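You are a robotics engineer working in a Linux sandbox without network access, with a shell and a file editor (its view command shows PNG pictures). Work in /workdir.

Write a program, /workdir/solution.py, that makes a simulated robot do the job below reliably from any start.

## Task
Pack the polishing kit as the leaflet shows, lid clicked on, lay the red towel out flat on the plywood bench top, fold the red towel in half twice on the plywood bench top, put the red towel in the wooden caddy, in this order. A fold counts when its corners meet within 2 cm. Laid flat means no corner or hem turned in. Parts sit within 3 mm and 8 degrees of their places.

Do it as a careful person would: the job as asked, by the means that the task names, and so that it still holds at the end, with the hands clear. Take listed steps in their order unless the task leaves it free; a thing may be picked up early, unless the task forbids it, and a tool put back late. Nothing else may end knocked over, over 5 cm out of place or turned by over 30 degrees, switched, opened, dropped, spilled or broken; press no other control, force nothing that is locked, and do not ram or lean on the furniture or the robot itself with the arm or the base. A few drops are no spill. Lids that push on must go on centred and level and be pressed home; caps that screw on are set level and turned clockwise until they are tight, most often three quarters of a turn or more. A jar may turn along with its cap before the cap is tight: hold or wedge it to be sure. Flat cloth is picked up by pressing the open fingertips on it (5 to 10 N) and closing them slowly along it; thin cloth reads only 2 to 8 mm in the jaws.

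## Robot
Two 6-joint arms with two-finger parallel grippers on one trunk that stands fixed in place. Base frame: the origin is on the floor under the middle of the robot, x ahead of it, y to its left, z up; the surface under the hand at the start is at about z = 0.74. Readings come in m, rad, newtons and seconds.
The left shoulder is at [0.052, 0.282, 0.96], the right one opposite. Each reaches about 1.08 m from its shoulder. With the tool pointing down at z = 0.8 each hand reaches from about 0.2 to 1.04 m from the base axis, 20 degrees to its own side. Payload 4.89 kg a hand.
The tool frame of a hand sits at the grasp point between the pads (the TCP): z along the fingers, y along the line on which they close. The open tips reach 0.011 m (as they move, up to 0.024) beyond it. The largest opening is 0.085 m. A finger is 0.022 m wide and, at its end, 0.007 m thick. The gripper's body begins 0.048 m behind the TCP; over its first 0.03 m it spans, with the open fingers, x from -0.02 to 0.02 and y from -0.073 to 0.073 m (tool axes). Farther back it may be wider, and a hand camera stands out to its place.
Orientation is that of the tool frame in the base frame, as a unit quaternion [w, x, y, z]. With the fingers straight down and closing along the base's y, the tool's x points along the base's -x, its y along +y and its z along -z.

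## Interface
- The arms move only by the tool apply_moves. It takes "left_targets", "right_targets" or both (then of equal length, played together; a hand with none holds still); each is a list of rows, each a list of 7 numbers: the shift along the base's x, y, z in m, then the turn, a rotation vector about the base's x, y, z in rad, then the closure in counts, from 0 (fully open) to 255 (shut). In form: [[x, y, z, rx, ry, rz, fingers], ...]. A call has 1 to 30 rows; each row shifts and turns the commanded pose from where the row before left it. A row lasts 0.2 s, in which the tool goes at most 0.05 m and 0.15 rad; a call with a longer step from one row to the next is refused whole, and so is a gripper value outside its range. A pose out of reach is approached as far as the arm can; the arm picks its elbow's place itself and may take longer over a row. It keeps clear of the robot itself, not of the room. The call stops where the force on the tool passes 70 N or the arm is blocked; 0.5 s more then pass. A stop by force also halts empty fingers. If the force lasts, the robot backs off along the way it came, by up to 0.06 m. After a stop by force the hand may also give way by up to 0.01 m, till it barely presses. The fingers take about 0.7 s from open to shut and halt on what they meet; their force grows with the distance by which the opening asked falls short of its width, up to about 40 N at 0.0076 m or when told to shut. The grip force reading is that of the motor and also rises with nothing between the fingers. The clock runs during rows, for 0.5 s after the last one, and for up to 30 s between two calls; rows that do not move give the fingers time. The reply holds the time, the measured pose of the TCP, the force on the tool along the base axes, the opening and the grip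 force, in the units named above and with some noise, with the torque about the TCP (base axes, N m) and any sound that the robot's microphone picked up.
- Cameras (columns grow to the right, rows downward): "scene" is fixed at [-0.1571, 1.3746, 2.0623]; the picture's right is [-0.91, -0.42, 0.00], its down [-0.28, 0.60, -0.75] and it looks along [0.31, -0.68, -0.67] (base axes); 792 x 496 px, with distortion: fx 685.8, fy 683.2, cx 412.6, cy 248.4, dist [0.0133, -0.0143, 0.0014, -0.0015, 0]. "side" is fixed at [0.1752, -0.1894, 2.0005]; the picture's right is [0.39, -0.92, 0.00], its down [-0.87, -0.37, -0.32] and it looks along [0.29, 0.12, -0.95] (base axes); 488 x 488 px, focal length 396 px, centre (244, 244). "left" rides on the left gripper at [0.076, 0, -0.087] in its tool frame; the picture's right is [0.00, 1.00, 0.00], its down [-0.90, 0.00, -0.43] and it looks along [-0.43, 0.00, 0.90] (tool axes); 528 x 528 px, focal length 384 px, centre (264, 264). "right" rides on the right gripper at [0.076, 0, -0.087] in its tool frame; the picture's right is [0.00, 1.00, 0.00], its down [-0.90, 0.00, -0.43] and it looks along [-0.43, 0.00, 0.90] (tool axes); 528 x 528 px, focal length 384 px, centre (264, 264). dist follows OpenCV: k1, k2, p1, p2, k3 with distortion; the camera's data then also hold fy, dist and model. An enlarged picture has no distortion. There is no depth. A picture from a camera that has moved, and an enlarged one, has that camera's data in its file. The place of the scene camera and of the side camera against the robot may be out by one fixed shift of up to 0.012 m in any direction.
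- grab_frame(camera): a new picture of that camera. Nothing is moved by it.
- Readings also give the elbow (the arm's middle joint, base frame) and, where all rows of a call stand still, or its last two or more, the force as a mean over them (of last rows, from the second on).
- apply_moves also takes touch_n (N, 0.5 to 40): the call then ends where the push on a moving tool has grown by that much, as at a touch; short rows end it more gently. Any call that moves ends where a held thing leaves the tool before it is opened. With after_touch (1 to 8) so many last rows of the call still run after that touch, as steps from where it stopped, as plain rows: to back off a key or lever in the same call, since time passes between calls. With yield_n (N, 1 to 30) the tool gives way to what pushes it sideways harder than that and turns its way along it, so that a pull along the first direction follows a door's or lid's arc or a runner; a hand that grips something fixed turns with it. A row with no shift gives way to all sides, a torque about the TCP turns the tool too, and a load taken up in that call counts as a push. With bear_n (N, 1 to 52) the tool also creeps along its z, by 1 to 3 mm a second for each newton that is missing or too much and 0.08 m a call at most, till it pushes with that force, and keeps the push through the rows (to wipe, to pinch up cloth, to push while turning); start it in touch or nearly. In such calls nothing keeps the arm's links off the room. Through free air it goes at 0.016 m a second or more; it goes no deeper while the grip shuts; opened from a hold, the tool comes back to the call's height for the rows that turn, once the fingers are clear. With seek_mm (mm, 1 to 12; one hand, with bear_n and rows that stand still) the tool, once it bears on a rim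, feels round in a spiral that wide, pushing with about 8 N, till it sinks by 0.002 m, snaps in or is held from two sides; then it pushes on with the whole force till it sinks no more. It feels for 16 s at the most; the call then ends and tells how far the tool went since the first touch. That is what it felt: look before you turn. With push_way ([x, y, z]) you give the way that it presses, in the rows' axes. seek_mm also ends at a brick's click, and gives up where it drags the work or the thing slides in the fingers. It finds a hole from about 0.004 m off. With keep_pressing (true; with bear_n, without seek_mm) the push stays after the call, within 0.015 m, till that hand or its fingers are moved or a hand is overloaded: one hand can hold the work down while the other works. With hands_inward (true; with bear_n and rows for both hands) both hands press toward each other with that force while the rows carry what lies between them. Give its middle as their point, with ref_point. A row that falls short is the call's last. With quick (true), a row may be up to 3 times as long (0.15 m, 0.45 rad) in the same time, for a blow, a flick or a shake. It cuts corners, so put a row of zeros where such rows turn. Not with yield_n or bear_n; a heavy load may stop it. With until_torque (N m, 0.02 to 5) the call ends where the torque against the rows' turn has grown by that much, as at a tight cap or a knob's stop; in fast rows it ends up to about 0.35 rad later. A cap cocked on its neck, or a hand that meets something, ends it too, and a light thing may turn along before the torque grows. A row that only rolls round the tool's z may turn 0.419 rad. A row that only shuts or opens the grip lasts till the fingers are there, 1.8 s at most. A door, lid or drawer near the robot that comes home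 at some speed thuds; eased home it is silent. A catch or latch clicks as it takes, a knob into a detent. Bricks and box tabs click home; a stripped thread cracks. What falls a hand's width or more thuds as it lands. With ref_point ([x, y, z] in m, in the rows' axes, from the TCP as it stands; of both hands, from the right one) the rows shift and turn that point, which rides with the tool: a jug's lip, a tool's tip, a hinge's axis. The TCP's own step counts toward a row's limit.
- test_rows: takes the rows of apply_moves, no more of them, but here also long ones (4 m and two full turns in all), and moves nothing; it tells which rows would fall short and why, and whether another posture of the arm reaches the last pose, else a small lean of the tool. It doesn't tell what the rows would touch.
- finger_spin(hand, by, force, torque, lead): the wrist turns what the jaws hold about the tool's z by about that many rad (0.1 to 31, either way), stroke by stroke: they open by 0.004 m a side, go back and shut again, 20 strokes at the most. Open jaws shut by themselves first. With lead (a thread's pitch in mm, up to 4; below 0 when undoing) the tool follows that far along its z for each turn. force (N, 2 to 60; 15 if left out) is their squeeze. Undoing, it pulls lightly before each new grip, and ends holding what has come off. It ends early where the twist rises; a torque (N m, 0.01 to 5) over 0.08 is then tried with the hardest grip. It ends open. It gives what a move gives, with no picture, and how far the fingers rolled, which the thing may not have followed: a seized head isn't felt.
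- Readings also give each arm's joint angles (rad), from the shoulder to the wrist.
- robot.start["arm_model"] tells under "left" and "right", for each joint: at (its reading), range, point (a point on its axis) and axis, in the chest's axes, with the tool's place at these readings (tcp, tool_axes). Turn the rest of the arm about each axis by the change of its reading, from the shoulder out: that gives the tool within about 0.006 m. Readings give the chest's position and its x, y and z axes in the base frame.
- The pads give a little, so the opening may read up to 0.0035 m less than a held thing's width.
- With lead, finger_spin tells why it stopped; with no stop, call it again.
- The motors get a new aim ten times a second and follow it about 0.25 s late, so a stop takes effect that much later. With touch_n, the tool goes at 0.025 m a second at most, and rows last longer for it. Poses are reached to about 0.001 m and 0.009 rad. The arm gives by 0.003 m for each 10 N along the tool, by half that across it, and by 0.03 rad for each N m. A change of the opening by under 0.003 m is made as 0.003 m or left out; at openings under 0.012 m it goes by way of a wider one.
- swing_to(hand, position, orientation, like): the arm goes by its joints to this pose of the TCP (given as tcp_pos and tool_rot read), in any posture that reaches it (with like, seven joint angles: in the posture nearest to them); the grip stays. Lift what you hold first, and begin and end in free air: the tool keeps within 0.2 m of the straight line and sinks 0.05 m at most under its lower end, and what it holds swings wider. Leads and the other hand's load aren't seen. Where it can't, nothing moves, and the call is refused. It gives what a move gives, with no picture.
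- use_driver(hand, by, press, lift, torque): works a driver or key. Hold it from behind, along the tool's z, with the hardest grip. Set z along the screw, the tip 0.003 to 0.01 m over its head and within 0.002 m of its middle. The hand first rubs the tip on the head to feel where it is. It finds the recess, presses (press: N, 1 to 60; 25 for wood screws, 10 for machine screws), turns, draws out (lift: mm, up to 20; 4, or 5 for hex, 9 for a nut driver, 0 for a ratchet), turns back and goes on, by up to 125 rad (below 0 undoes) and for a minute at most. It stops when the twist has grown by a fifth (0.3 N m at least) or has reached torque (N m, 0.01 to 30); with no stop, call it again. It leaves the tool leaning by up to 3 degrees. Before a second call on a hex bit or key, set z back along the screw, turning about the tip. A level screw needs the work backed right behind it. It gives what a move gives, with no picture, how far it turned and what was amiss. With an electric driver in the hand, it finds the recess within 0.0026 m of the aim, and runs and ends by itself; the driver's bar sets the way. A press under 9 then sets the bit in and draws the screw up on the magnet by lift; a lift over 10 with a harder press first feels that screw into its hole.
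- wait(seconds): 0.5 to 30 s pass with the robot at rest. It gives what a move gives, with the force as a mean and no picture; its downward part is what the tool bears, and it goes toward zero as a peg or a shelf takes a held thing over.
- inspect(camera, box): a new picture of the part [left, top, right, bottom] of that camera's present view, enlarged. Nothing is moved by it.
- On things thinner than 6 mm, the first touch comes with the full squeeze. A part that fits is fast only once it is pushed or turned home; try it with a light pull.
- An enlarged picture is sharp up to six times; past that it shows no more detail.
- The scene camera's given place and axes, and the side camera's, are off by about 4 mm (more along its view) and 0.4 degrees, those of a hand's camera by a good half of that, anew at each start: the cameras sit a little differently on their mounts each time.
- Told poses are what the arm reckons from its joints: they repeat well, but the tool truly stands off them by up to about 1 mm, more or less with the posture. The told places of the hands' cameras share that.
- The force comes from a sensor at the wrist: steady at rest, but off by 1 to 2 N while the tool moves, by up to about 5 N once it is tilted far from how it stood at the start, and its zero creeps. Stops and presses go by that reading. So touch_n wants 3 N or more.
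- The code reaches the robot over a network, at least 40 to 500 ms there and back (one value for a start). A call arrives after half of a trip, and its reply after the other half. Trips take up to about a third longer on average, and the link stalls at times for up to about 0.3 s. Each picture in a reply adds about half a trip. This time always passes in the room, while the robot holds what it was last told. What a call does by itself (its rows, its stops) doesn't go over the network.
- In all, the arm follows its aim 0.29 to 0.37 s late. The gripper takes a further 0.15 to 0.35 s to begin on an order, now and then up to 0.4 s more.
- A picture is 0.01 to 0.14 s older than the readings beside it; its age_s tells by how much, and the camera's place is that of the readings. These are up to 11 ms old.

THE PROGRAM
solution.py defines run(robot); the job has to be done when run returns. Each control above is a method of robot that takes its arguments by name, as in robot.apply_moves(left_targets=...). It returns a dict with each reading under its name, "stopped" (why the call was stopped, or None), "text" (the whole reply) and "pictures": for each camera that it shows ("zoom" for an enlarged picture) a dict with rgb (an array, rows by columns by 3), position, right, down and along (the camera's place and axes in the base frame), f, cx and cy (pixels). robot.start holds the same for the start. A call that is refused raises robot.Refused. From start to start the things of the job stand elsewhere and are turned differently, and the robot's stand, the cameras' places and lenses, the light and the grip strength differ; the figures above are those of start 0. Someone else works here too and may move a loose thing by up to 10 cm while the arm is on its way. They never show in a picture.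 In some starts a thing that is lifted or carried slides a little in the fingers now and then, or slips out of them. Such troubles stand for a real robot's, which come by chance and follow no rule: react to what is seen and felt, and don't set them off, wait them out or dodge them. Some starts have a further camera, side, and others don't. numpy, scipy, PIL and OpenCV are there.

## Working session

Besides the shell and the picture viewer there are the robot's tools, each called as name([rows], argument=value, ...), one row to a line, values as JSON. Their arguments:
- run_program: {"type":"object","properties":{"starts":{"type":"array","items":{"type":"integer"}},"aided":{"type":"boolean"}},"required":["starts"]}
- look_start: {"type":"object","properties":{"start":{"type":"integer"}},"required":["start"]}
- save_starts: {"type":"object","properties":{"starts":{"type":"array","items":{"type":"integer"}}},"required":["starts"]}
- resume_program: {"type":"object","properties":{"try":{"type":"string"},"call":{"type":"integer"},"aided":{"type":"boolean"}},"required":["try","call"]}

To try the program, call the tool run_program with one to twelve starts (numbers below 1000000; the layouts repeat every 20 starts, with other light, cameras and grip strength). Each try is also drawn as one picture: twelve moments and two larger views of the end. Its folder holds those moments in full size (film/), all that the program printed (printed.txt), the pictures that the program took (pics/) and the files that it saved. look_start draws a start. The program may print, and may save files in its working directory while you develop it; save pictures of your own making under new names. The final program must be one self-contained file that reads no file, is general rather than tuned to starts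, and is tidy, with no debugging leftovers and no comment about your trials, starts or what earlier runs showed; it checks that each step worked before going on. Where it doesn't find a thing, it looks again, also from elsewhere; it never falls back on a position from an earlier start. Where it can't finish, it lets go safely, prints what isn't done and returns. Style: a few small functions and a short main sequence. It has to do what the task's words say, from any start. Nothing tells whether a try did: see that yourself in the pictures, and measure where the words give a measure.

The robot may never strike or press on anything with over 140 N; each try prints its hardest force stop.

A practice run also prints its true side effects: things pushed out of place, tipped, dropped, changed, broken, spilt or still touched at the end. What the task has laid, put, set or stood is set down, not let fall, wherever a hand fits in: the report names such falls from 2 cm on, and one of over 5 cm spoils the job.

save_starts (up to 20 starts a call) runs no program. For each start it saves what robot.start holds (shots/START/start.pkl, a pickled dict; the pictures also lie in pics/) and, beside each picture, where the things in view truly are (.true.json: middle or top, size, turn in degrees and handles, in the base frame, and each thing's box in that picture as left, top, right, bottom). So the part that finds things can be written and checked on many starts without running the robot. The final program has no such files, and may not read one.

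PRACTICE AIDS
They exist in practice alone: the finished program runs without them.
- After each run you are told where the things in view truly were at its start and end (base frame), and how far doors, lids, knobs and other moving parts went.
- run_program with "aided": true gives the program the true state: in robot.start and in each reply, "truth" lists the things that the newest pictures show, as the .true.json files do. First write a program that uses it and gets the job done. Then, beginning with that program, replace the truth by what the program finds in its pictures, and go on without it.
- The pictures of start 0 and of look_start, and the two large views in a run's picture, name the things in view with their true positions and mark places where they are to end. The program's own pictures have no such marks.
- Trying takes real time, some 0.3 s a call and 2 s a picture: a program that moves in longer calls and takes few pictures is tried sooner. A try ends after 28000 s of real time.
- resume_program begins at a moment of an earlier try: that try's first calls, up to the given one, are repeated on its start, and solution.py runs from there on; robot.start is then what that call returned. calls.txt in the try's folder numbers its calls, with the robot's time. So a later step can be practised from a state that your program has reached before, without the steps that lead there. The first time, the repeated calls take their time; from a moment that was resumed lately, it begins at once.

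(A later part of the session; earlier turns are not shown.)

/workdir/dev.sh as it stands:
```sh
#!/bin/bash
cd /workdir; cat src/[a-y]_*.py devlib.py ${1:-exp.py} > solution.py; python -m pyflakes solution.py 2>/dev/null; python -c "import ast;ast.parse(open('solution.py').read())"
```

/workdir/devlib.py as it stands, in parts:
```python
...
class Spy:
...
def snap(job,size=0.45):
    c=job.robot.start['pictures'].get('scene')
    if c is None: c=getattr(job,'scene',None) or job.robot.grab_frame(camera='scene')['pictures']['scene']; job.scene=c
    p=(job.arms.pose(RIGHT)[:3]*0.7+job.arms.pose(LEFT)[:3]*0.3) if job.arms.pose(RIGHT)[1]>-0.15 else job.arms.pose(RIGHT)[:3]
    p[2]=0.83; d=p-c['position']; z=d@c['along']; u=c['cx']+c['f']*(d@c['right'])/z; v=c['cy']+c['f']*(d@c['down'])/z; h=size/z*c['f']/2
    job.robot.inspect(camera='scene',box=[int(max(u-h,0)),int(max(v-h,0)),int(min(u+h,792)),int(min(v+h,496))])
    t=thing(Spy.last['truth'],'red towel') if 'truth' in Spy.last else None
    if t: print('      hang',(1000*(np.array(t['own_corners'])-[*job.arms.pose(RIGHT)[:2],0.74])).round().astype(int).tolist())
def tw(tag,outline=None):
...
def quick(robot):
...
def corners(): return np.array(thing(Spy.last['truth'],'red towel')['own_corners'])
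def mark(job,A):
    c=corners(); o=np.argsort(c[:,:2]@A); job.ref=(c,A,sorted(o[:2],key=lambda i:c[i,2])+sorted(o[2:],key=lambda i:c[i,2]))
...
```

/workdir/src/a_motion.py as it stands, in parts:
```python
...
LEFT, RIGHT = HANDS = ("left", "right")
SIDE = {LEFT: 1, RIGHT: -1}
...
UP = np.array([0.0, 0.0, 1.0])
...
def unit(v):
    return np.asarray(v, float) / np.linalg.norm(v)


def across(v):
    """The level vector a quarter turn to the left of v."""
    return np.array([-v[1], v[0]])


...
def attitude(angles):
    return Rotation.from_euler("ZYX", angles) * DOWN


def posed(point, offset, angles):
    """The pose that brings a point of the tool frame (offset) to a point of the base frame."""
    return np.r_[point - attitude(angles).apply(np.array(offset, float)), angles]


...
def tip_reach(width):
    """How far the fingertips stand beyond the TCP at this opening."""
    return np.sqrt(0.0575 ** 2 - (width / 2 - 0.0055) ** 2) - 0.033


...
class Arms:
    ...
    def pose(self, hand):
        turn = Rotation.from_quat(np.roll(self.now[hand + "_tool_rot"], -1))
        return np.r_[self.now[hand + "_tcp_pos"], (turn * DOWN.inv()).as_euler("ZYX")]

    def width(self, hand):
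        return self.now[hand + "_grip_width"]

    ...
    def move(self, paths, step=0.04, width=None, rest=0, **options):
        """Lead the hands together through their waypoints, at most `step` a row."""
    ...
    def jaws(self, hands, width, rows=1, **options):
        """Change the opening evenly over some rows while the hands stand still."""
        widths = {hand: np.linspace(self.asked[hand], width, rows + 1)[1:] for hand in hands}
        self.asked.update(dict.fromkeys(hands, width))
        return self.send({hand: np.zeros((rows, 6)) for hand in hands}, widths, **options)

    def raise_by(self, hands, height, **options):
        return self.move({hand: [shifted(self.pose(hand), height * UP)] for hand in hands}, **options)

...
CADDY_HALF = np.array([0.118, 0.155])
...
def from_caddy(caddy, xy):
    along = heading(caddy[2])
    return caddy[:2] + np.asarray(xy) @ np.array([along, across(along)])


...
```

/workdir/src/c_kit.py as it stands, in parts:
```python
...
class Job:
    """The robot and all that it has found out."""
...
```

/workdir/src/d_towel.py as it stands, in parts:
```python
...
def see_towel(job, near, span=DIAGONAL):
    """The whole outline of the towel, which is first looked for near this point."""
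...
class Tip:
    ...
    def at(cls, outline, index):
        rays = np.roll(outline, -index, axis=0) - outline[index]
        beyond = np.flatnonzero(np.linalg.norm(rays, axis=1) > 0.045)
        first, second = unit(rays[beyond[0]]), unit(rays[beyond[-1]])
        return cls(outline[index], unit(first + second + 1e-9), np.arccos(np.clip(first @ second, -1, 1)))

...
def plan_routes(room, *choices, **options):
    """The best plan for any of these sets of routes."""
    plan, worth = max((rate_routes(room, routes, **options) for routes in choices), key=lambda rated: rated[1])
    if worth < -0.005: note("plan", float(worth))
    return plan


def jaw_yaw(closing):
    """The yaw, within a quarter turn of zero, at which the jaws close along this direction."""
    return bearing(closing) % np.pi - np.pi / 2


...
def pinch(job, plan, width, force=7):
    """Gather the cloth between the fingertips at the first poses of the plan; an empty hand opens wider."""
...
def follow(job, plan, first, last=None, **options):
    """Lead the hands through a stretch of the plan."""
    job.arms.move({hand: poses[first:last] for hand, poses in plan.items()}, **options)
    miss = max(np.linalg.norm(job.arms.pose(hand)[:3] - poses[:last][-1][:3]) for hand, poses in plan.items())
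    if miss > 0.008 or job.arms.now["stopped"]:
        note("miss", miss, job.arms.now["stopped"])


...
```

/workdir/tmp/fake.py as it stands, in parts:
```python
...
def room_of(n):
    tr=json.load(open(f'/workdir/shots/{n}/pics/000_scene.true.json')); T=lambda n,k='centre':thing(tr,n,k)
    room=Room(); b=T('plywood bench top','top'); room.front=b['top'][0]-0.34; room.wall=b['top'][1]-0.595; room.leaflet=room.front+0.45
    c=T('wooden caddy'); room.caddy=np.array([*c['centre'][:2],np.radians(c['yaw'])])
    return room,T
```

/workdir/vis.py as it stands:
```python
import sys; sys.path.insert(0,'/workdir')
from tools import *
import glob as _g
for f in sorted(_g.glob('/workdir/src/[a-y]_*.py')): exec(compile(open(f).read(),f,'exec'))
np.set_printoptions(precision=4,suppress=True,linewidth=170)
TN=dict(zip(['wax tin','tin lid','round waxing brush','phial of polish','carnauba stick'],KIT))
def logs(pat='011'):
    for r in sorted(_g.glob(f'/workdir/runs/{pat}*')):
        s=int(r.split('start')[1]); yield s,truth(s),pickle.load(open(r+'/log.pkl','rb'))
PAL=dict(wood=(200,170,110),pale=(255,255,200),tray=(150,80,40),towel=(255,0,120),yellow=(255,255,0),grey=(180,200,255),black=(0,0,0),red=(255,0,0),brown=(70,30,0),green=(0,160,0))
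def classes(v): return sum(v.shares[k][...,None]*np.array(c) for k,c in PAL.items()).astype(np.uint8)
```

```bash
cd /workdir; cat pick.py; cat tmp/chk.py; cat tmp/fake.py; ls runs | tail -20; cat shots/1/pics/000_side.true.json 2>/dev/null | head -c 3500; ls shots/1/pics
```

```text
import sys,glob
from PIL import Image,ImageDraw
# usage: pick.py cols size run:num[:crop] ...
cols,sz=int(sys.argv[1]),int(sys.argv[2]); it=sys.argv[3:]
W=Image.new('RGB',(cols*sz,sz*((len(it)+cols-1)//cols)))
for i,s in enumerate(it):
    r,n,*c=s.split(':'); f=[f for f in sorted(glob.glob(f'/workdir/runs/{r.replace("_","_start")}/pics/{n}*.png'))][0]
    im=Image.open(f).convert('RGB')
    if c: im=im.crop((84,0,444,360))
    im=im.resize((sz,int(sz*im.size[1]/im.size[0])),Image.LANCZOS); ImageDraw.Draw(im).text((3,3),s,fill=(0,255,255)); W.paste(im,((i%cols)*sz,(i//cols)*sz))
W.save('/workdir/tmp/sheet.png')
from fake import *
import vis
def W(room,*routes):
    plan,w=max((rate_routes(room,r) for r in routes),key=lambda x:x[1]); return round(float(w),3),[(float(round(ps[0][3],1)),float(round(ps[0][4],1))) for h,ps in plan.items()]
for n in range(20):
    room,T=room_of(n); c=np.array(T('red towel')['own_corners'])[:,:2]; m=(c[1]+c[3])/2; d=bearing(c[3]-c[1]); u=heading(d+np.pi/4)
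    py=max(T(k)['centre'][1] for k in TN if T(k))
    home=np.array([room.front+0.21,py+0.2]); A=heading(0.4); way=B=across(A); half=.143
    r1=W(room,{h:lay_route(m+SIDE[h]*half*u,across(u),0.155,home+0.065*way+SIDE[h]*half*A,way) for h in HANDS})
    r2=W(room,{h:lay_route(home+SIDE[h]*.064*B,A,.135,home-0.15*A+SIDE[h]*.064*B,-A,0.003) for h in HANDS})
    tray=from_caddy(room.caddy,(0,-0.037)); out=A; spot=home-0.07*A; choices=[]
    for k in (0,2):
        way=heading(room.caddy[2]+k*np.pi/2); route=lay_route(spot,out,0.088,tray+0.03*way,way,0.01,0.05)
        turn=(bearing(way)-bearing(out)+np.pi)%(2*np.pi)-np.pi
        route[2:]=[(p,route[0][1]+turn) for p,_ in route[2:]]; choices.append({RIGHT:route})
    print(n,home.round(2),r1,r2,W(room,*choices))
from vis import *
import json,pickle
def thing(truth,name,key='centre'):
    truth=truth['things'] if isinstance(truth,dict) else truth
    return next((t for t in truth if t['name']==name and key in t),None)
def room_of(n):
    tr=json.load(open(f'/workdir/shots/{n}/pics/000_scene.true.json')); T=lambda n,k='centre':thing(tr,n,k)
    room=Room(); b=T('plywood bench top','top'); room.front=b['top'][0]-0.34; room.wall=b['top'][1]-0.595; room.leaflet=room.front+0.45
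    c=T('wooden caddy'); room.caddy=np.array([*c['centre'][:2],np.radians(c['yaw'])])
    return room,T
026_start8
026_start9
027_start1
027_start11
027_start12
027_start13
027_start17
027_start19
027_start7
027_start8
028_start0
028_start1
028_start11
028_start13
028_start17
028_start19
028_start20
028_start39
028_start57
029_start1
{"time_s": 0.0, "things": [{"name": "wooden caddy", "centre": [0.749, -0.358, 0.755], "size": [0.236, 0.31, 0.03], "yaw": -2.0, "tilt": 0, "foot_top_z": [0.74, 0.77], "box": [259, 204, 371, 297]}, {"name": "wax tin", "centre": [0.777, -0.127, 0.755], "size": [0.052, 0.052, 0.03], "yaw": -88.0, "tilt": 0, "foot_top_z": [0.74, 0.77], "box": [251, 209, 266, 225]}, {"name": "round waxing brush", "centre": [0.739, -0.043, 0.776], "size": [0.036, 0.036, 0.072], "yaw": 24.0, "tilt": 0, "foot_top_z": [0.74, 0.812], "box": [227, 206, 238, 222]}, {"name": "phial of polish", "centre": [0.561, -0.261, 0.776], "size": [0.028, 0.028, 0.072], "yaw": -47.0, "tilt": 0, "foot_top_z": [0.74, 0.812], "box": [261, 284, 270, 294]}, {"name": "carnauba stick", "centre": [0.521, -0.15, 0.765], "size": [0.022, 0.022, 0.05], "yaw": 50.0, "tilt": 0, "foot_top_z": [0.74, 0.79], "box": [227, 280, 234, 288]}, {"name": "tin lid", "centre": [0.668, -0.132, 0.745], "size": [0.057, 0.057, 0.01], "yaw": -139.0, "tilt": 0, "foot_top_z": [0.74, 0.75], "box": [238, 237, 254, 253]}, {"name": "red towel", "centre": [0.634, 0.195, 0.744], "corners": [[0.48, 0.205, 0.748], [0.493, 0.013, 0.741], [0.797, 0.219, 0.748], [0.787, 0.369, 0.741]], "top_z": 0.765, "own_corners": [[0.594, 0.167, 0.742], [0.493, 0.013, 0.741], [0.634, 0.237, 0.742], [0.787, 0.369, 0.741]], "lies_open": 0.68, "box": [126, 168, 195, 270]}, {"name": "plywood bench top", "top": [0.79, -0.035, 0.74], "size": [1.19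, 0.68], "yaw": -90.0}, {"name": "wooden caddy", "top": [0.748, -0.395, 0.745], "size": [0.22, 0.22], "yaw": -2.0}]}000_left.json
000_left.png
000_left.true.json
000_right.json
000_right.png
000_right.true.json
000_scene.json
000_scene.png
000_scene.true.json
000_side.json
000_side.png
000_side.true.json
```

```bash
cd /workdir
cat > exp.py <<'E'
W,F,E,INSET=0.055,12,0.006,0.018
def rel(tag,job,A,B):
    job.robot.inspect(camera='right',box=[134,230,394,490]); p=job.arms.pose(RIGHT)[:3]; d=(corners()-[*p[:2],0.74])[job.ref[2]]*1000
    print(tag,'w',round(job.arms.width(RIGHT)*1000,1),'A',(d[:,:2]@A).round(),'B',(d[:,:2]@B).round(),'z',d[:,2].round())
def run(robot):
    job=quick(robot); room=job.room; arms=job.arms
    c=corners()[:,:2]; A=unit(c[0]+c[3]-c[1]-c[2]); A*=np.sign(A[0]); B=across(A)
    mark(job,A); o=job.ref[2]; near,far=c[o[:2]].mean(0),c[o[2:]].mean(0)
    s0=E+W; start=near+(E+W/2)*A; end=far-(W/2+s0)*A; R=np.linalg.norm(end-start)/2
    yaw=jaw_yaw(A); side={LEFT:(0.161-INSET)*B,RIGHT:INSET*B}
    shape=[(0,0),(0.02,0.02),(0.4,0.85*R),(0.5,0.92*R),(0.6,0.85*R),(0.97,0.02),(1,0.01)]
    plan=plan_routes(room,{h:[(at(start+k*(end-start)+side[h],z),yaw) for k,z in shape]+[(at(end+s0*A+side[h],0.01),yaw)] for h in HANDS})
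    print({h:p[0].round(2) for h,p in plan.items()})
    pinch(job,plan,W,F); rel('shut',job,A,B)
    follow(job,plan,1,4,step=0.012); rel('top',job,A,B); snap(job)
    follow(job,plan,4,-1,step=0.012,rest=2); rel('down',job,A,B)
    arms.jaws(HANDS,0.03,rows=4); rel('open',job,A,B)
    arms.move({h:[(p[-1]+p[-2])/2] for h,p in plan.items()},step=0.006); rel('half',job,A,B)
    follow(job,plan,-1,step=0.006); rel('swept',job,A,B)
    arms.raise_by(HANDS,0.05,step=0.02); rel('up',job,A,B); snap(job)
    tw('f2',see_towel(job,(far+near)/2+0.08*B+0.05*A,0.24))
E
./dev.sh
```

```text
(no output)
```

resume_program(try="028_start1", call=50, aided=true)

```text
start 1: the program ran to its end; ended at 195 s after 22 calls; force stops 0; side effects: none; picture: runs/030_start1/film.png
truly, at the start (base frame, m): wooden caddy middle [0.749, -0.358, 0.755], turned -2.0 degrees; wax tin middle [0.777, -0.127, 0.755], turned -88.0 degrees; round waxing brush middle [0.739, -0.043, 0.776], turned 24.0 degrees; phial of polish middle [0.561, -0.261, 0.776], turned -47.0 degrees; carnauba stick middle [0.521, -0.15, 0.765], turned 50.0 degrees; tin lid middle [0.668, -0.132, 0.745], turned -139.0 degrees; red towel middle [0.634, 0.195, 0.744], its own corners [[0.594, 0.167, 0.742], [0.493, 0.013, 0.741], [0.634, 0.237, 0.742], [0.787, 0.369, 0.741]], 68% lying open; plywood bench top top [0.79, -0.035, 0.74], turned -90.0 degrees; wooden caddy top [0.748, -0.395, 0.745], turned -2.0 degrees
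truly, at the end (base frame, m): wooden caddy middle [0.749, -0.358, 0.755], turned -2.0 degrees; wax tin middle [0.777, -0.127, 0.755], turned -88.0 degrees; round waxing brush middle [0.739, -0.043, 0.776], turned 24.0 degrees; phial of polish middle [0.561, -0.261, 0.776], turned -47.0 degrees; carnauba stick middle [0.521, -0.15, 0.765], turned 50.0 degrees; tin lid middle [0.668, -0.132, 0.745], turned -139.0 degrees; red towel middle [0.721, 0.176, 0.745], its own corners [[0.827, 0.132, 0.741], [0.736, 0.112, 0.748], [0.802, 0.124, 0.763], [0.825, 0.125, 0.745]], 26% lying open; plywood bench top top [0.79, -0.035, 0.74], turned -90.0 degrees; wooden caddy top [0.748, -0.395, 0.745], turned -2.0 degrees
{'left': array([ 0.52,  0.16,  0.76, -1.17, -0.  ,  0.  ]), 'right': array([ 0.57,  0.03,  0.77, -1.17,  0.6 ,  0.  ])}
#5 pinch 0 ('l', 0.0049, 0.002) ('r', 0.0038, 0.0017)
shut w 3.8 A [-12.  -1. 270. 266.] B [  1.  -3.  -9. -14.] z [0. 2. 1. 5.]
top w 3.8 A [ -7.  -0. 170. 165.] B [  5.  -3.  -8. -15.] z [64. 89.  1.  4.]
      hang [[160, 60, 1], [-8, 2, 64], [1, -3, 89], [158, 52, 4]]
down w 3.8 A [-25.  -1.  69.  63.] B [  5.  -3.  -8. -15.] z [ 8. 10.  1.  5.]
open w 30.4 A [-27. -11.  69.  64.] B [  6.  -8.  -9. -15.] z [ 8. 12.  1.  5.]
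half w 30.4 A [-52. -19.  38.  34.] B [  7.  -7. -10. -16.] z [ 8. 12.  1.  5.]
swept w 30.4 A [-83. -20.   9.   4.] B [  8.  -6.  -9. -15.] z [8. 5. 1. 5.]
up w 30.4 A [-83. -18.   8.   4.] B [  7.  -8. -10. -16.] z [ 8. 23.  1.  5.]
      hang [[11, -6, 1], [-80, -26, 8], [-13, -14, 23], [9, -13, 5]]
#22 TW f2 open 0.260 top 27 01,12,23,30,02,13: 93 67 23 7 26 89 box 168 x 165 fill 0.944 area 0.248
       [[0, 0, 1], [-91, -20, 8], [-25, -8, 23], [-2, -7, 5]]
```

```bash
cd /workdir; ls runs/030_start1/pics; python sheet.py 030_start1 "*zoom*" 4 380 2>&1 | tail -1; cat sheet.py
```

```text
070_left.json
070_left.png
071_scene.json
071_scene.png
078_zoom.json
078_zoom.png
080_zoom.json
080_zoom.png
081_zoom.json
081_zoom.png
083_zoom.json
083_zoom.png
086_zoom.json
086_zoom.png
088_zoom.json
088_zoom.png
090_zoom.json
090_zoom.png
093_zoom.json
093_zoom.png
094_zoom.json
094_zoom.png
096_left.json
096_left.png
/workdir/runs/030_start1 9 (1520, 1140)
import sys,glob
from PIL import Image,ImageDraw
# usage: sheet.py rundir pattern cols size [from [to]]
run=sorted(glob.glob(f'/workdir/runs/{sys.argv[1]}*'))[-1]
pats=sys.argv[2].split(','); cols=int(sys.argv[3]); sz=int(sys.argv[4])
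lo=int(sys.argv[5]) if len(sys.argv)>5 else 1; hi=int(sys.argv[6]) if len(sys.argv)>6 else 9999
fs=sorted(f for p in pats for f in glob.glob(f'{run}/pics/*{p}*.png') if lo<=int(f.split('/')[-1].split('_')[0])<=hi)
W=Image.new('RGB',(cols*sz,sz*((len(fs)+cols-1)//cols)))
for i,f in enumerate(fs):
    im=Image.open(f).convert('RGB'); im.thumbnail((sz,sz)); ImageDraw.Draw(im).text((3,3),f.split('/')[-1][:-4],fill=(0,255,255)); W.paste(im,((i%cols)*sz,(i//cols)*sz))
W.save('/workdir/tmp/sheet.png'); print(run,len(fs),W.size)
```

View /workdir/tmp/sheet.png

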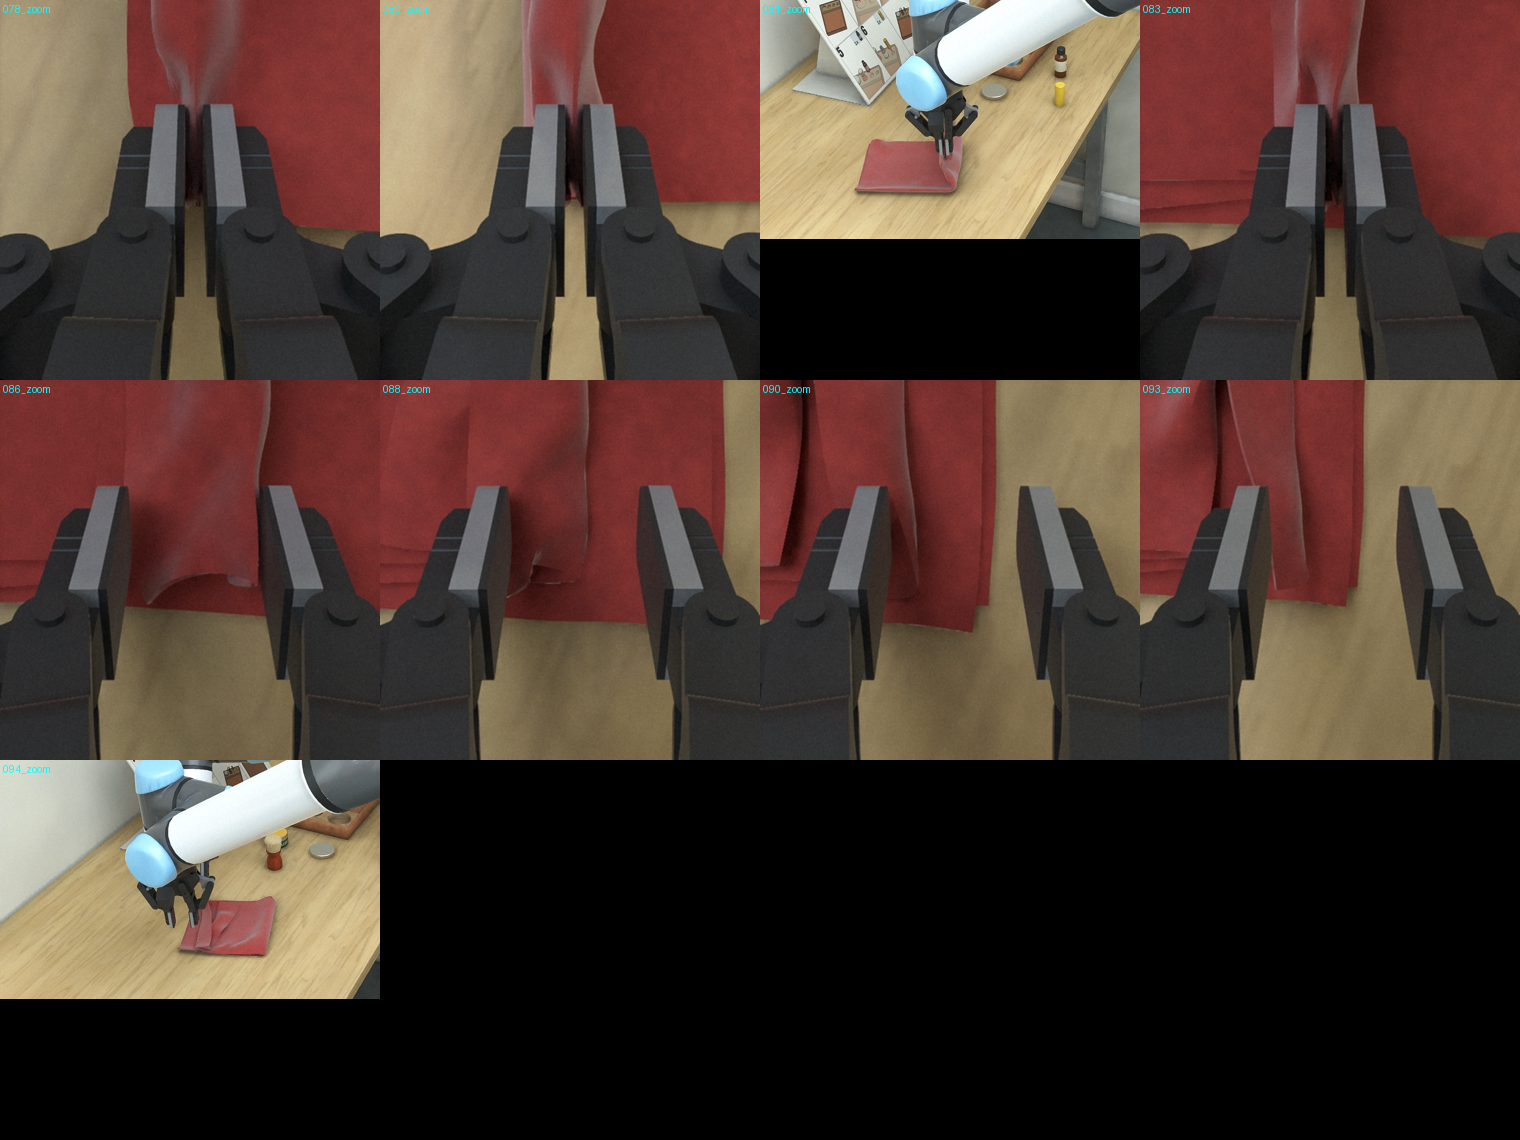

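```bash
cd /workdir; for s in 1 13 17 19 39 57; do echo == $s; cat runs/028_start$s/printed.txt | cut -c1-200; done
```

```text
== 1
#50 TW fold1 open 0.510 top 14 01,12,23,30,02,13: 329 4 327 8 331 325 box 328 x 164 fill 0.962 area 0.490
#50 variant 0.070 12
#54 pinch 0 ('l', 0.0059, 0.0014) ('r', 0.0046, 0.0024)
      order [1, 2, 0, 3] along [ 31.  32. -28. -28.] lat [-3. -2. -4.  1.]
      hang [[-4, 6, 9], [-3, -10, 23], [-18, -19, 25], [10, -8, 25]]
#63 TW fold2 open 0.280 top 17 01,12,23,30,02,13: 22 10 10 23 32 5 box 179 x 168 fill 0.931 area 0.264
       [[0, 0, 1], [-13, -18, 2], [-18, -27, 1], [-9, -22, 5]]
#68 pinch 0 ('r', 0.0066, 0.0034)
      hang [[35, -39, 104], [35, -41, 122], [33, -53, 118], [44, -49, 123]]
#77 TW tray open 0.250 top 32 01,12,23,30,02,13: 30 19 26 34 48 13 
       [[0, 0, 6], [-12, -28, 6], [-26, -41, 6], [0, -34, 12]]
== 13
#52 TW fold1 open 0.520 top 14 01,12,23,30,02,13: 328 4 329 4 331 325 box 328 x 162 fill 0.960 area 0.482
#52 variant 0.070 12
#56 pinch 0 ('l', 0.0069, 0.0021) ('r', 0.0039, 0.0036)
      order [1, 2, 0, 3] along [ 29.  33. -22. -27.] lat [-2. -2.  1.  2.]
      hang [[-4, -2, 8], [-12, -16, 25], [-19, -20, 27], [15, -10, 27]]
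#65 TW fold2 open 0.280 top 17 01,12,23,30,02,13: 33 2 10 30 36 8 box 187 x 168 fill 0.911 area 0.271
       [[0, 0, 1], [-24, -24, 1], [-26, -26, 1], [-16, -26, 3]]
#70 pinch 0 ('r', 0.0099, 0.0044)
      hang [[45, 32, 104], [62, 16, 117], [64, 20, 112], [55, 28, 126]]
#79 TW tray open 0.250 top 34 01,12,23,30,02,13: 25 12 21 30 13 11 
       [[0, 0, 6], [14, -21, 6], [4, -13, 6], [25, -18, 6]]
== 17
#47 TW fold1 open 0.510 top 14 01,12,23,30,02,13: 329 3 328 6 331 326 box 328 x 163 fill 0.956 area 0.485
#47 variant 0.085 10
#51 pinch 0 ('l', 0.0048, 0.0013) ('r', 0.0056, 0.0023)
      order [1, 2, 0, 3] along [ 41.  42. -41. -40.] lat [-2. -1. -4. -2.]
      hang [[2, 0, 21], [-10, -5, 25], [-15, -17, 31], [15, -6, 33]]
#60 TW fold2 open 0.270 top 28 01,12,23,30,02,13: 8 14 7 17 22 12 box 177 x 170 fill 0.935 area 0.265
       [[0, 0, 1], [-8, -4, 1], [-14, -17, 1], [-7, -16, 5]]
#65 pinch 0 ('r', 0.01, 0.0029)
      hang [[52, -40, 112], [39, -39, 115], [37, -47, 123], [64, -44, 127]]
#74 TW tray open 0.250 top 32 01,12,23,30,02,13: 9 15 18 21 21 23 
       [[0, 0, 6], [-9, 1, 6], [-18, -11, 6], [-2, -21, 6]]
== 19
#47 TW fold1 open 0.510 top 14 01,12,23,30,02,13: 328 6 329 5 329 329 box 325 x 162 fill 0.960 area 0.478
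#47 variant 0.070 12
#51 pinch 0 ('l', 0.0041, 0.0013) ('r', 0.0044, 0.0013)
      order [1, 2, 0, 3] along [ 30.  44. -30. -31.] lat [-1. -7. -2. -1.]
      hang [[8, -4, 24], [5, -1, 23], [1, -15, 33], [15, -4, 27]]
#62 TW fold2 open 0.270 top 25 01,12,23,30,02,13: 1 19 16 2 19 3 box 167 x 165 fill 0.948 area 0.248
       [[0, 0, 3], [-1, 1, 1], [-7, -18, 1], [-2, -2, 5]]
#67 pinch 0 ('r', 0.0071, 0.0031)
      hang [[-36, 46, 100], [-34, 47, 95], [-32, 54, 107], [-41, 41, 104]]
#76 TW tray open 0.230 top 37 01,12,23,30,02,13: 8 13 39 37 9 45 
       [[0, 0, 6], [8, 2, 6], [-4, 9, 7], [-34, -16, 6]]
== 39
#47 TW fold1 open 0.520 top 14 01,12,23,30,02,13: 329 5 328 6 330 327 box 328 x 163 fill 0.966 area 0.487
#47 variant 0.075 8
#47 plan -0.014
#56 TW hump open 0.510 top 14 01,12,23,30,02,13: 324 5 325 5 325 324 box 325 x 163 fill 0.967 area 0.484
#60 pinch 0 ('l', 0.0036, 0.0016) ('r', 0.0047, 0.0016)
      order [1, 2, 0, 3] along [ 27.  39. -28. -30.] lat [ 4. -3.  2.  3.]
      hang [[-4, -2, 26], [-6, -2, 26], [-12, -14, 38], [19, 3, 31]]
#69 TW fold2 open 0.270 top 24 01,12,23,30,02,13: 4 19 16 6 20 8 box 170 x 170 fill 0.956 area 0.262
       [[0, 0, 2], [-4, 2, 1], [-15, -14, 1], [-1, -6, 5]]
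#74 pinch 0 ('r', 0.0047, 0.003)
      hang [[-38, 42, 100], [-27, 42, 95], [-30, 52, 99], [-34, 48, 111]]
#83 TW tray open 0.240 top 34 01,12,23,30,02,13: 44 29 67 8 72 41 
       [[0, 0, 6], [42, 16, 6], [61, 39, 6], [1, 8, 6]]
== 57
#47 TW fold1 open 0.510 top 15 01,12,23,30,02,13: 328 5 329 5 329 328 box 327 x 162 fill 0.963 area 0.480
#47 variant 0.075 8
#47 plan -0.013
#56 TW hump open 0.510 top 14 01,12,23,30,02,13: 324 5 325 5 326 323 box 322 x 163 fill 0.962 area 0.477
#60 ! apply_moves stopped in row 3 (left hand): the held thing left the tool; the commanded pose is now the measured one []
#60 pinch 0 ('l', 0.0603, -0.0037) ('r', 0.0588, -0.003)
      order [1, 2, 0, 3] along [ 8.  9. -7. -8.] lat [-1.  2. -1. -0.]
      hang [[98, 32, 1], [-187, -90, 1], [-187, -92, 3], [98, 27, 2]]
#71 TW fold2 open 0.490 top 23 01,12,23,30,02,13: 309 2 308 4 310 308 box 308 x 167 fill 0.942 area 0.457
#72 plan -0.016
#76 pinch 0 ('r', 0.0092, 0.0014)
#78 miss 0.555 None
      hang [[78, -17, 1], [-193, -118, 1], [-100, -129, 1], [31, -34, 124]]
#81 miss 0.587 None
#86 TW tray open 0.420 top 42 01,12,23,30,02,13: 296 95 160 54 215 242 
       [[0, 0, 1], [-277, -105, 1], [-182, -116, 1], [-46, -30, 1]]
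```

```bash
cd /workdir; cat > tmp/l.py <<'E'
from fake import *
for n in range(20):
    room,T=room_of(n); c=room.caddy; cs=from_caddy(c,CADDY_HALF*[[1,1],[1,-1],[-1,1],[-1,-1]])
    py=max(T(k)['centre'][1] for k in TN if T(k))
    print(n,'front %.3f wall %.2f'%(room.front,room.wall),'caddy',c.round(2),'xmin-front %.2f ymax %.2f'%(cs[:,0].min()-room.front,cs[:,1].max()),'parts ymax',py, T('plywood bench top','top')['yaw'])
E
./py tmp/l.py; python pick.py 1 1000 030_1:071
```

```text
0 front 0.350 wall -0.58 caddy [ 0.6  -0.32 -1.68] xmin-front 0.08 ymax -0.19 parts ymax -0.01 -90.0
1 front 0.450 wall -0.63 caddy [ 0.75 -0.36 -0.03] xmin-front 0.18 ymax -0.20 parts ymax -0.043 -90.0
2 front 0.450 wall -0.58 caddy [ 0.62 -0.34  0.1 ] xmin-front 0.04 ymax -0.17 parts ymax 0.042 -90.0
3 front 0.500 wall -0.58 caddy [ 0.71 -0.33  0.21] xmin-front 0.07 ymax -0.16 parts ymax 0.087 -90.0
4 front 0.500 wall -0.58 caddy [ 0.72 -0.37 -0.33] xmin-front 0.05 ymax -0.19 parts ymax 0.026 -90.0
5 front 0.550 wall -0.73 caddy [ 0.76 -0.48  1.54] xmin-front 0.05 ymax -0.36 parts ymax -0.1 -90.0
6 front 0.550 wall -0.68 caddy [ 0.75 -0.42  1.54] xmin-front 0.04 ymax -0.30 parts ymax -0.098 -90.0
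7 front 0.500 wall -0.58 caddy [ 0.69 -0.27 -1.59] xmin-front 0.03 ymax -0.15 parts ymax -0.011 -90.0
8 front 0.500 wall -0.58 caddy [ 0.72 -0.29  1.82] xmin-front 0.04 ymax -0.14 parts ymax 0.006 -90.0
9 front 0.550 wall -0.68 caddy [ 0.82 -0.5   0.14] xmin-front 0.14 ymax -0.33 parts ymax -0.093 -90.0
10 front 0.350 wall -0.58 caddy [ 0.63 -0.36  0.14] xmin-front 0.15 ymax -0.19 parts ymax 0.093 -90.0
11 front 0.450 wall -0.58 caddy [ 0.68 -0.36 -0.54] xmin-front 0.05 ymax -0.17 parts ymax -0.022 -90.0
12 front 0.500 wall -0.63 caddy [ 0.76 -0.42 -0.19] xmin-front 0.12 ymax -0.25 parts ymax -0.037 -90.0
13 front 0.500 wall -0.63 caddy [ 0.68 -0.31 -1.57] xmin-front 0.02 ymax -0.20 parts ymax -0.086 -90.0
14 front 0.350 wall -0.58 caddy [ 0.57 -0.34 -2.02] xmin-front 0.03 ymax -0.16 parts ymax 0.111 -90.0
15 front 0.500 wall -0.63 caddy [ 0.72 -0.36 -1.8 ] xmin-front 0.05 ymax -0.21 parts ymax -0.032 -90.0
16 front 0.350 wall -0.58 caddy [ 0.58 -0.33 -2.13] xmin-front 0.04 ymax -0.14 parts ymax 0.078 -90.0
17 front 0.450 wall -0.58 caddy [ 0.68 -0.38  0.31] xmin-front 0.07 ymax -0.19 parts ymax -0.005 -90.0
18 front 0.550 wall -0.68 caddy [ 0.8  -0.44  0.05] xmin-front 0.13 ymax -0.28 parts ymax 0.003 -90.0
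19 front 0.450 wall -0.58 caddy [ 0.67 -0.38  0.4 ] xmin-front 0.05 ymax -0.19 parts ymax 0.014 -90.0
```

View /workdir/tmp/sheet.png

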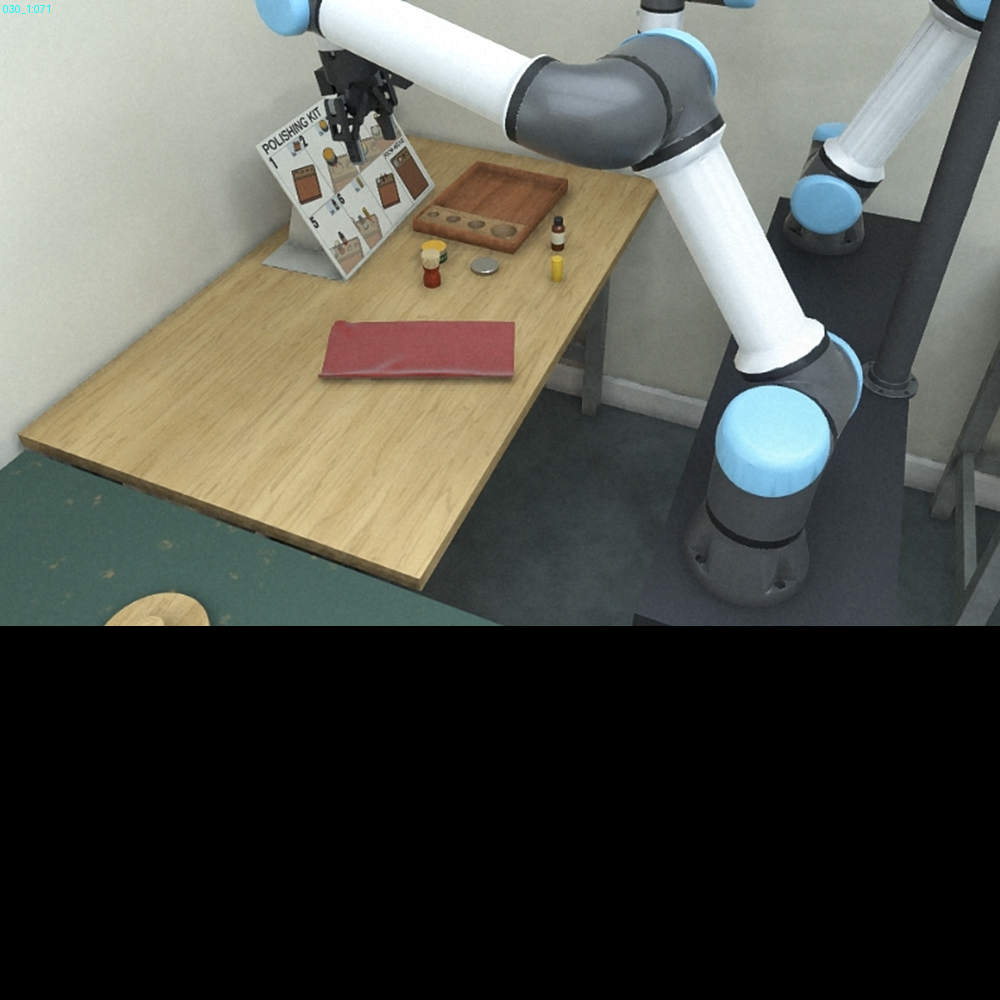

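```bash
cd /workdir; cat > exp.py <<'E'
def tilted(point, yaw, lean, tilt):
    turn = Rotation.from_rotvec([0, -tilt, 0]) * Rotation.from_euler("ZY", (yaw, lean))
    return posed(point, (0, 0, tip_reach(0.0)), turn.as_euler("ZYX"))
def run(robot):
    job=Job(Spy(robot)); arms=job.arms
    def P(h,x,y,z,lean,tilt): return tilted(at((x,y+SIDE[h]*0.0625),z),-SIDE[h]*np.pi/2,-lean,tilt)
    arms.move({h:[P(h,0.45,0.05,0.25,0.3,0)] for h in HANDS})
    print(arms.pose(LEFT),attitude(arms.pose(LEFT)[3:]).apply(UP))
    for y in (0.0,0.1,0.2):
      for lean in (0.15,0.35):
        for tilt in (0.6,0.9,1.2):
            rows={}
            for h in HANDS:
                tr=np.array([arms.pose(h),P(h,0.40,y,0.1,lean,tilt/2),P(h,0.31,y,0.03,lean,tilt),P(h,0.31,y,-0.01,lean,tilt),P(h,0.36,y,-0.01,lean,tilt)]); t=attitude(tr[:,3:])
                rows[h+'_targets']=np.c_[np.diff(tr[:,:3],axis=0),(t[1:]*t[:-1].inv()).as_rotvec(),[0]*4].tolist()
            print(y,lean,tilt,robot.test_rows(**rows)['text'][:260].replace('\n',' | '))
    arms.move({h:[P(h,0.40,0.05,0.15,0.3,0.45),P(h,0.31,0.05,0.06,0.3,0.9)] for h in HANDS},rest=2); print(arms.now['text'][:900])
    robot.grab_frame(camera='scene')
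E
./dev.sh
```

```text
(no output)
```

run_program(starts=[0], aided=true)

```text
start 0: the program ran to its end; ended at 7 s after 21 calls; force stops 0; side effects: none; picture: runs/031_start0/film.png
truly, at the start (base frame, m): wooden caddy middle [0.595, -0.324, 0.755], turned -96.0 degrees; wax tin middle [0.707, -0.134, 0.755], turned -45.0 degrees; round waxing brush middle [0.563, -0.15, 0.776], turned -95.0 degrees; phial of polish middle [0.395, -0.145, 0.776], turned -18.0 degrees; carnauba stick middle [0.437, -0.082, 0.765], turned 133.0 degrees; tin lid middle [0.604, -0.01, 0.745], turned 83.0 degrees; red towel middle [0.523, 0.196, 0.744], its own corners [[0.484, 0.167, 0.742], [0.386, 0.011, 0.741], [0.522, 0.238, 0.742], [0.672, 0.373, 0.741]], 68% lying open; plywood bench top top [0.69, 0.015, 0.74], turned -90.0 degrees; wooden caddy top [0.559, -0.32, 0.745], turned -96.0 degrees; leaflet middle [0.907, -0.102, 0.873], turned -88.0 degrees
truly, at the end (base frame, m): wooden caddy middle [0.595, -0.324, 0.755], turned -96.0 degrees; wax tin middle [0.707, -0.134, 0.755], turned -45.0 degrees; round waxing brush middle [0.563, -0.15, 0.776], turned -95.0 degrees; phial of polish middle [0.395, -0.145, 0.776], turned -18.0 degrees; carnauba stick middle [0.437, -0.082, 0.765], turned 133.0 degrees; tin lid middle [0.604, -0.01, 0.745], turned 83.0 degrees; red towel middle [0.523, 0.196, 0.744], its own corners [[0.484, 0.167, 0.742], [0.386, 0.011, 0.741], [0.522, 0.238, 0.742], [0.672, 0.373, 0.741]], 68% lying open; plywood bench top top [0.69, 0.015, 0.74], turned -90.0 degrees; wooden caddy top [0.559, -0.32, 0.745], turned -96.0 degrees
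ould fall short: row 2, 3, 4 (row 2: the arm would meet the robot's body; short by 0.097 m and 0.227 rad; no clear posture reaches the last pose from here; it does with the tool turned by [0.017, 0.262, -0.035] rad about the base axes)
0.2 0.15 0.9 left hand would fall short: row 2, 3, 4 (row 2: the arm would meet the robot's body; short by 0.126 m and 0.454 rad; no clear posture reaches the last pose from here; it does with the tool turned by [0.14, 0.192, 0.122] rad about the base axes) | right hand woul
0.2 0.15 1.2 left hand would fall short: row 1, 2, 3, 4 (row 1: the arm would meet the robot's body; short by 0.029 m and 0.087 rad; no clear posture reaches the last pose from here; it does with the tool turned by [0.087, 0.192, 0.157] rad about the base axes) | right hand 
0.2 0.35 0.6 left hand would fall short: row 2, 3, 4 (row 2: the arm would meet the robot's body; short by 0.107 m and 0.262 rad; no clear posture reaches the last pose from here; it does with the tool turned by [0.052, 0.244, -0.07] rad about the base axes)
0.2 0.35 0.9 left hand would fall short: row 1, 2, 3, 4 (row 1: the arm would meet the robot's body; short by 0.016 m and 0.035 rad; no clear posture reaches the last pose from here; it does with the tool turned by [0.14, 0.489, -0.105] rad about the base axes) | right hand 
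0.2 0.35 1.2 left hand would fall short: row 1, 2, 3, 4 (row 1: the arm would meet the robot's body; short by 0.042 m and 0.105 rad; no clear posture reaches the last pose from here) | right hand would fall short: row 2, 3, 4 (row 2: the arm would meet the robot's body; shor
time: 6.6
left_tcp_pos: [0.3237, 0.1195, 0.845]
left_tool_rot: [0.351, 0.689, 0.614, 0.159]
left_force: [0.9, 0.4, -1.3]
left_torque: [-0.11, -0.14, -0.11]
left_grip_width: 0.0852
left_grip_force: 0.0
left_joint angles: [0.583, 0.506, 0.0, 2.793, 4.082, 1.689, -1.15]
left_elbow: [0.2279, 0.3011, 1.332]
left hand out of reach, approached as far as the arm can: row 9 (row 9: the arm would meet the robot's body; short by 0.017 m and 0.052 rad)
right_tcp_pos: [0.3107, -0.0196, 0.8338]
right_tool_rot: [-0.372, 0.683, -0.603, 0.178]
right_force: [4.0, 1.1, 1.5]
right_torque: [-0.12, 0.58, 0.12]
right_grip_width: 0.0852
right_grip_force: 0.1
right_joint angles: [0.916, 0.581, 0.0, 2.541, 3.903, 1.95, -0.935]
right_elbow: [0.196, -0.2312, 1.3151]
left joints allow a turn about the tool's z of: [1.92, -4.189]
right joints allow a turn about the tool's z of: [3.84, -2.094]
chest position: [-0.0001
```

```bash
cd /workdir; grep -E "^0\.[0-9] " runs/031_start0/printed.txt | sed 's/hand would fall short//g; s/the arm would meet//g; s/no clear posture.*//g' | cut -c1-150; head -2 runs/031_start0/printed.txt; python pick.py 1 800 031_0:00[45]; ls runs/031_start0/pics
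```

```text
0.0 0.15 0.6 every row is in reach
0.0 0.15 0.9 left : row 3, 4 (row 3:  the robot's body; short by 0.041 m and 0.0 rad; 
0.0 0.15 1.2 left : row 2 (row 2:  the robot's body; short by 0.045 m and 0.227 rad; 
0.0 0.35 0.6 every row is in reach
0.0 0.35 0.9 left : row 2, 3 (row 2:  the robot's body; short by 0.014 m and 0.052 rad; 
0.0 0.35 1.2 left : row 2, 3, 4 (row 2:  the robot's body; short by 0.054 m and 0.262 rad; 
0.1 0.15 0.6 left : row 2, 3, 4 (row 2:  the robot's body; short by 0.048 m and 0.122 rad; 
0.1 0.15 0.9 left : row 2, 3, 4 (row 2:  the robot's body; short by 0.077 m and 0.279 rad; 
0.1 0.15 1.2 left : row 2, 3, 4 (row 2:  the robot's body; short by 0.092 m and 0.436 rad; 
0.1 0.35 0.6 left : row 2, 3, 4 (row 2:  the robot's body; short by 0.082 m and 0.209 rad; 
0.1 0.35 0.9 left : row 2, 3, 4 (row 2:  the robot's body; short by 0.111 m and 0.401 rad; another posture of the arm reaches the last pose) | right :
0.1 0.35 1.2 left : row 1, 2, 3, 4 (row 1:  the robot's body; short by 0.006 m and 0.017 rad; 
0.2 0.15 0.6 left : row 2, 3, 4 (row 2:  the robot's body; short by 0.097 m and 0.227 rad; 
0.2 0.15 0.9 left : row 2, 3, 4 (row 2:  the robot's body; short by 0.126 m and 0.454 rad; 
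0.2 0.15 1.2 left : row 1, 2, 3, 4 (row 1:  the robot's body; short by 0.029 m and 0.087 rad; 
0.2 0.35 0.6 left : row 2, 3, 4 (row 2:  the robot's body; short by 0.107 m and 0.262 rad; 
0.2 0.35 0.9 left : row 1, 2, 3, 4 (row 1:  the robot's body; short by 0.016 m and 0.035 rad; 
0.2 0.35 1.2 left : row 1, 2, 3, 4 (row 1:  the robot's body; short by 0.042 m and 0.105 rad; 
[ 0.4505  0.1202  1.0137 -1.5746 -0.2982  0.0063] [ 0.0052 -0.2938 -0.9559]
0.0 0.15 0.6 every row is in reach
000_left.json
000_left.png
000_right.json
000_right.png
000_scene.json
000_scene.png
000_side.json
000_side.png
022_scene.json
022_scene.pngTraceback (most recent call last):
  File "/workdir/pick.py", line 7, in <module>
    r,n,*c=s.split(':'); f=[f for f in sorted(glob.glob(f'/workdir/runs/{r.replace("_","_start")}/pics/{n}*.png'))][0]
                           ~~~~~~~~~~~~~~~~~~~~~~~~~~~~~~~~~~~~~~~~~~~~~~~~~~~~~~~~~~~~~~~~~~~~~~~~~~~~~~~~~~~~~~~~^^^
IndexError: list index out of range
```

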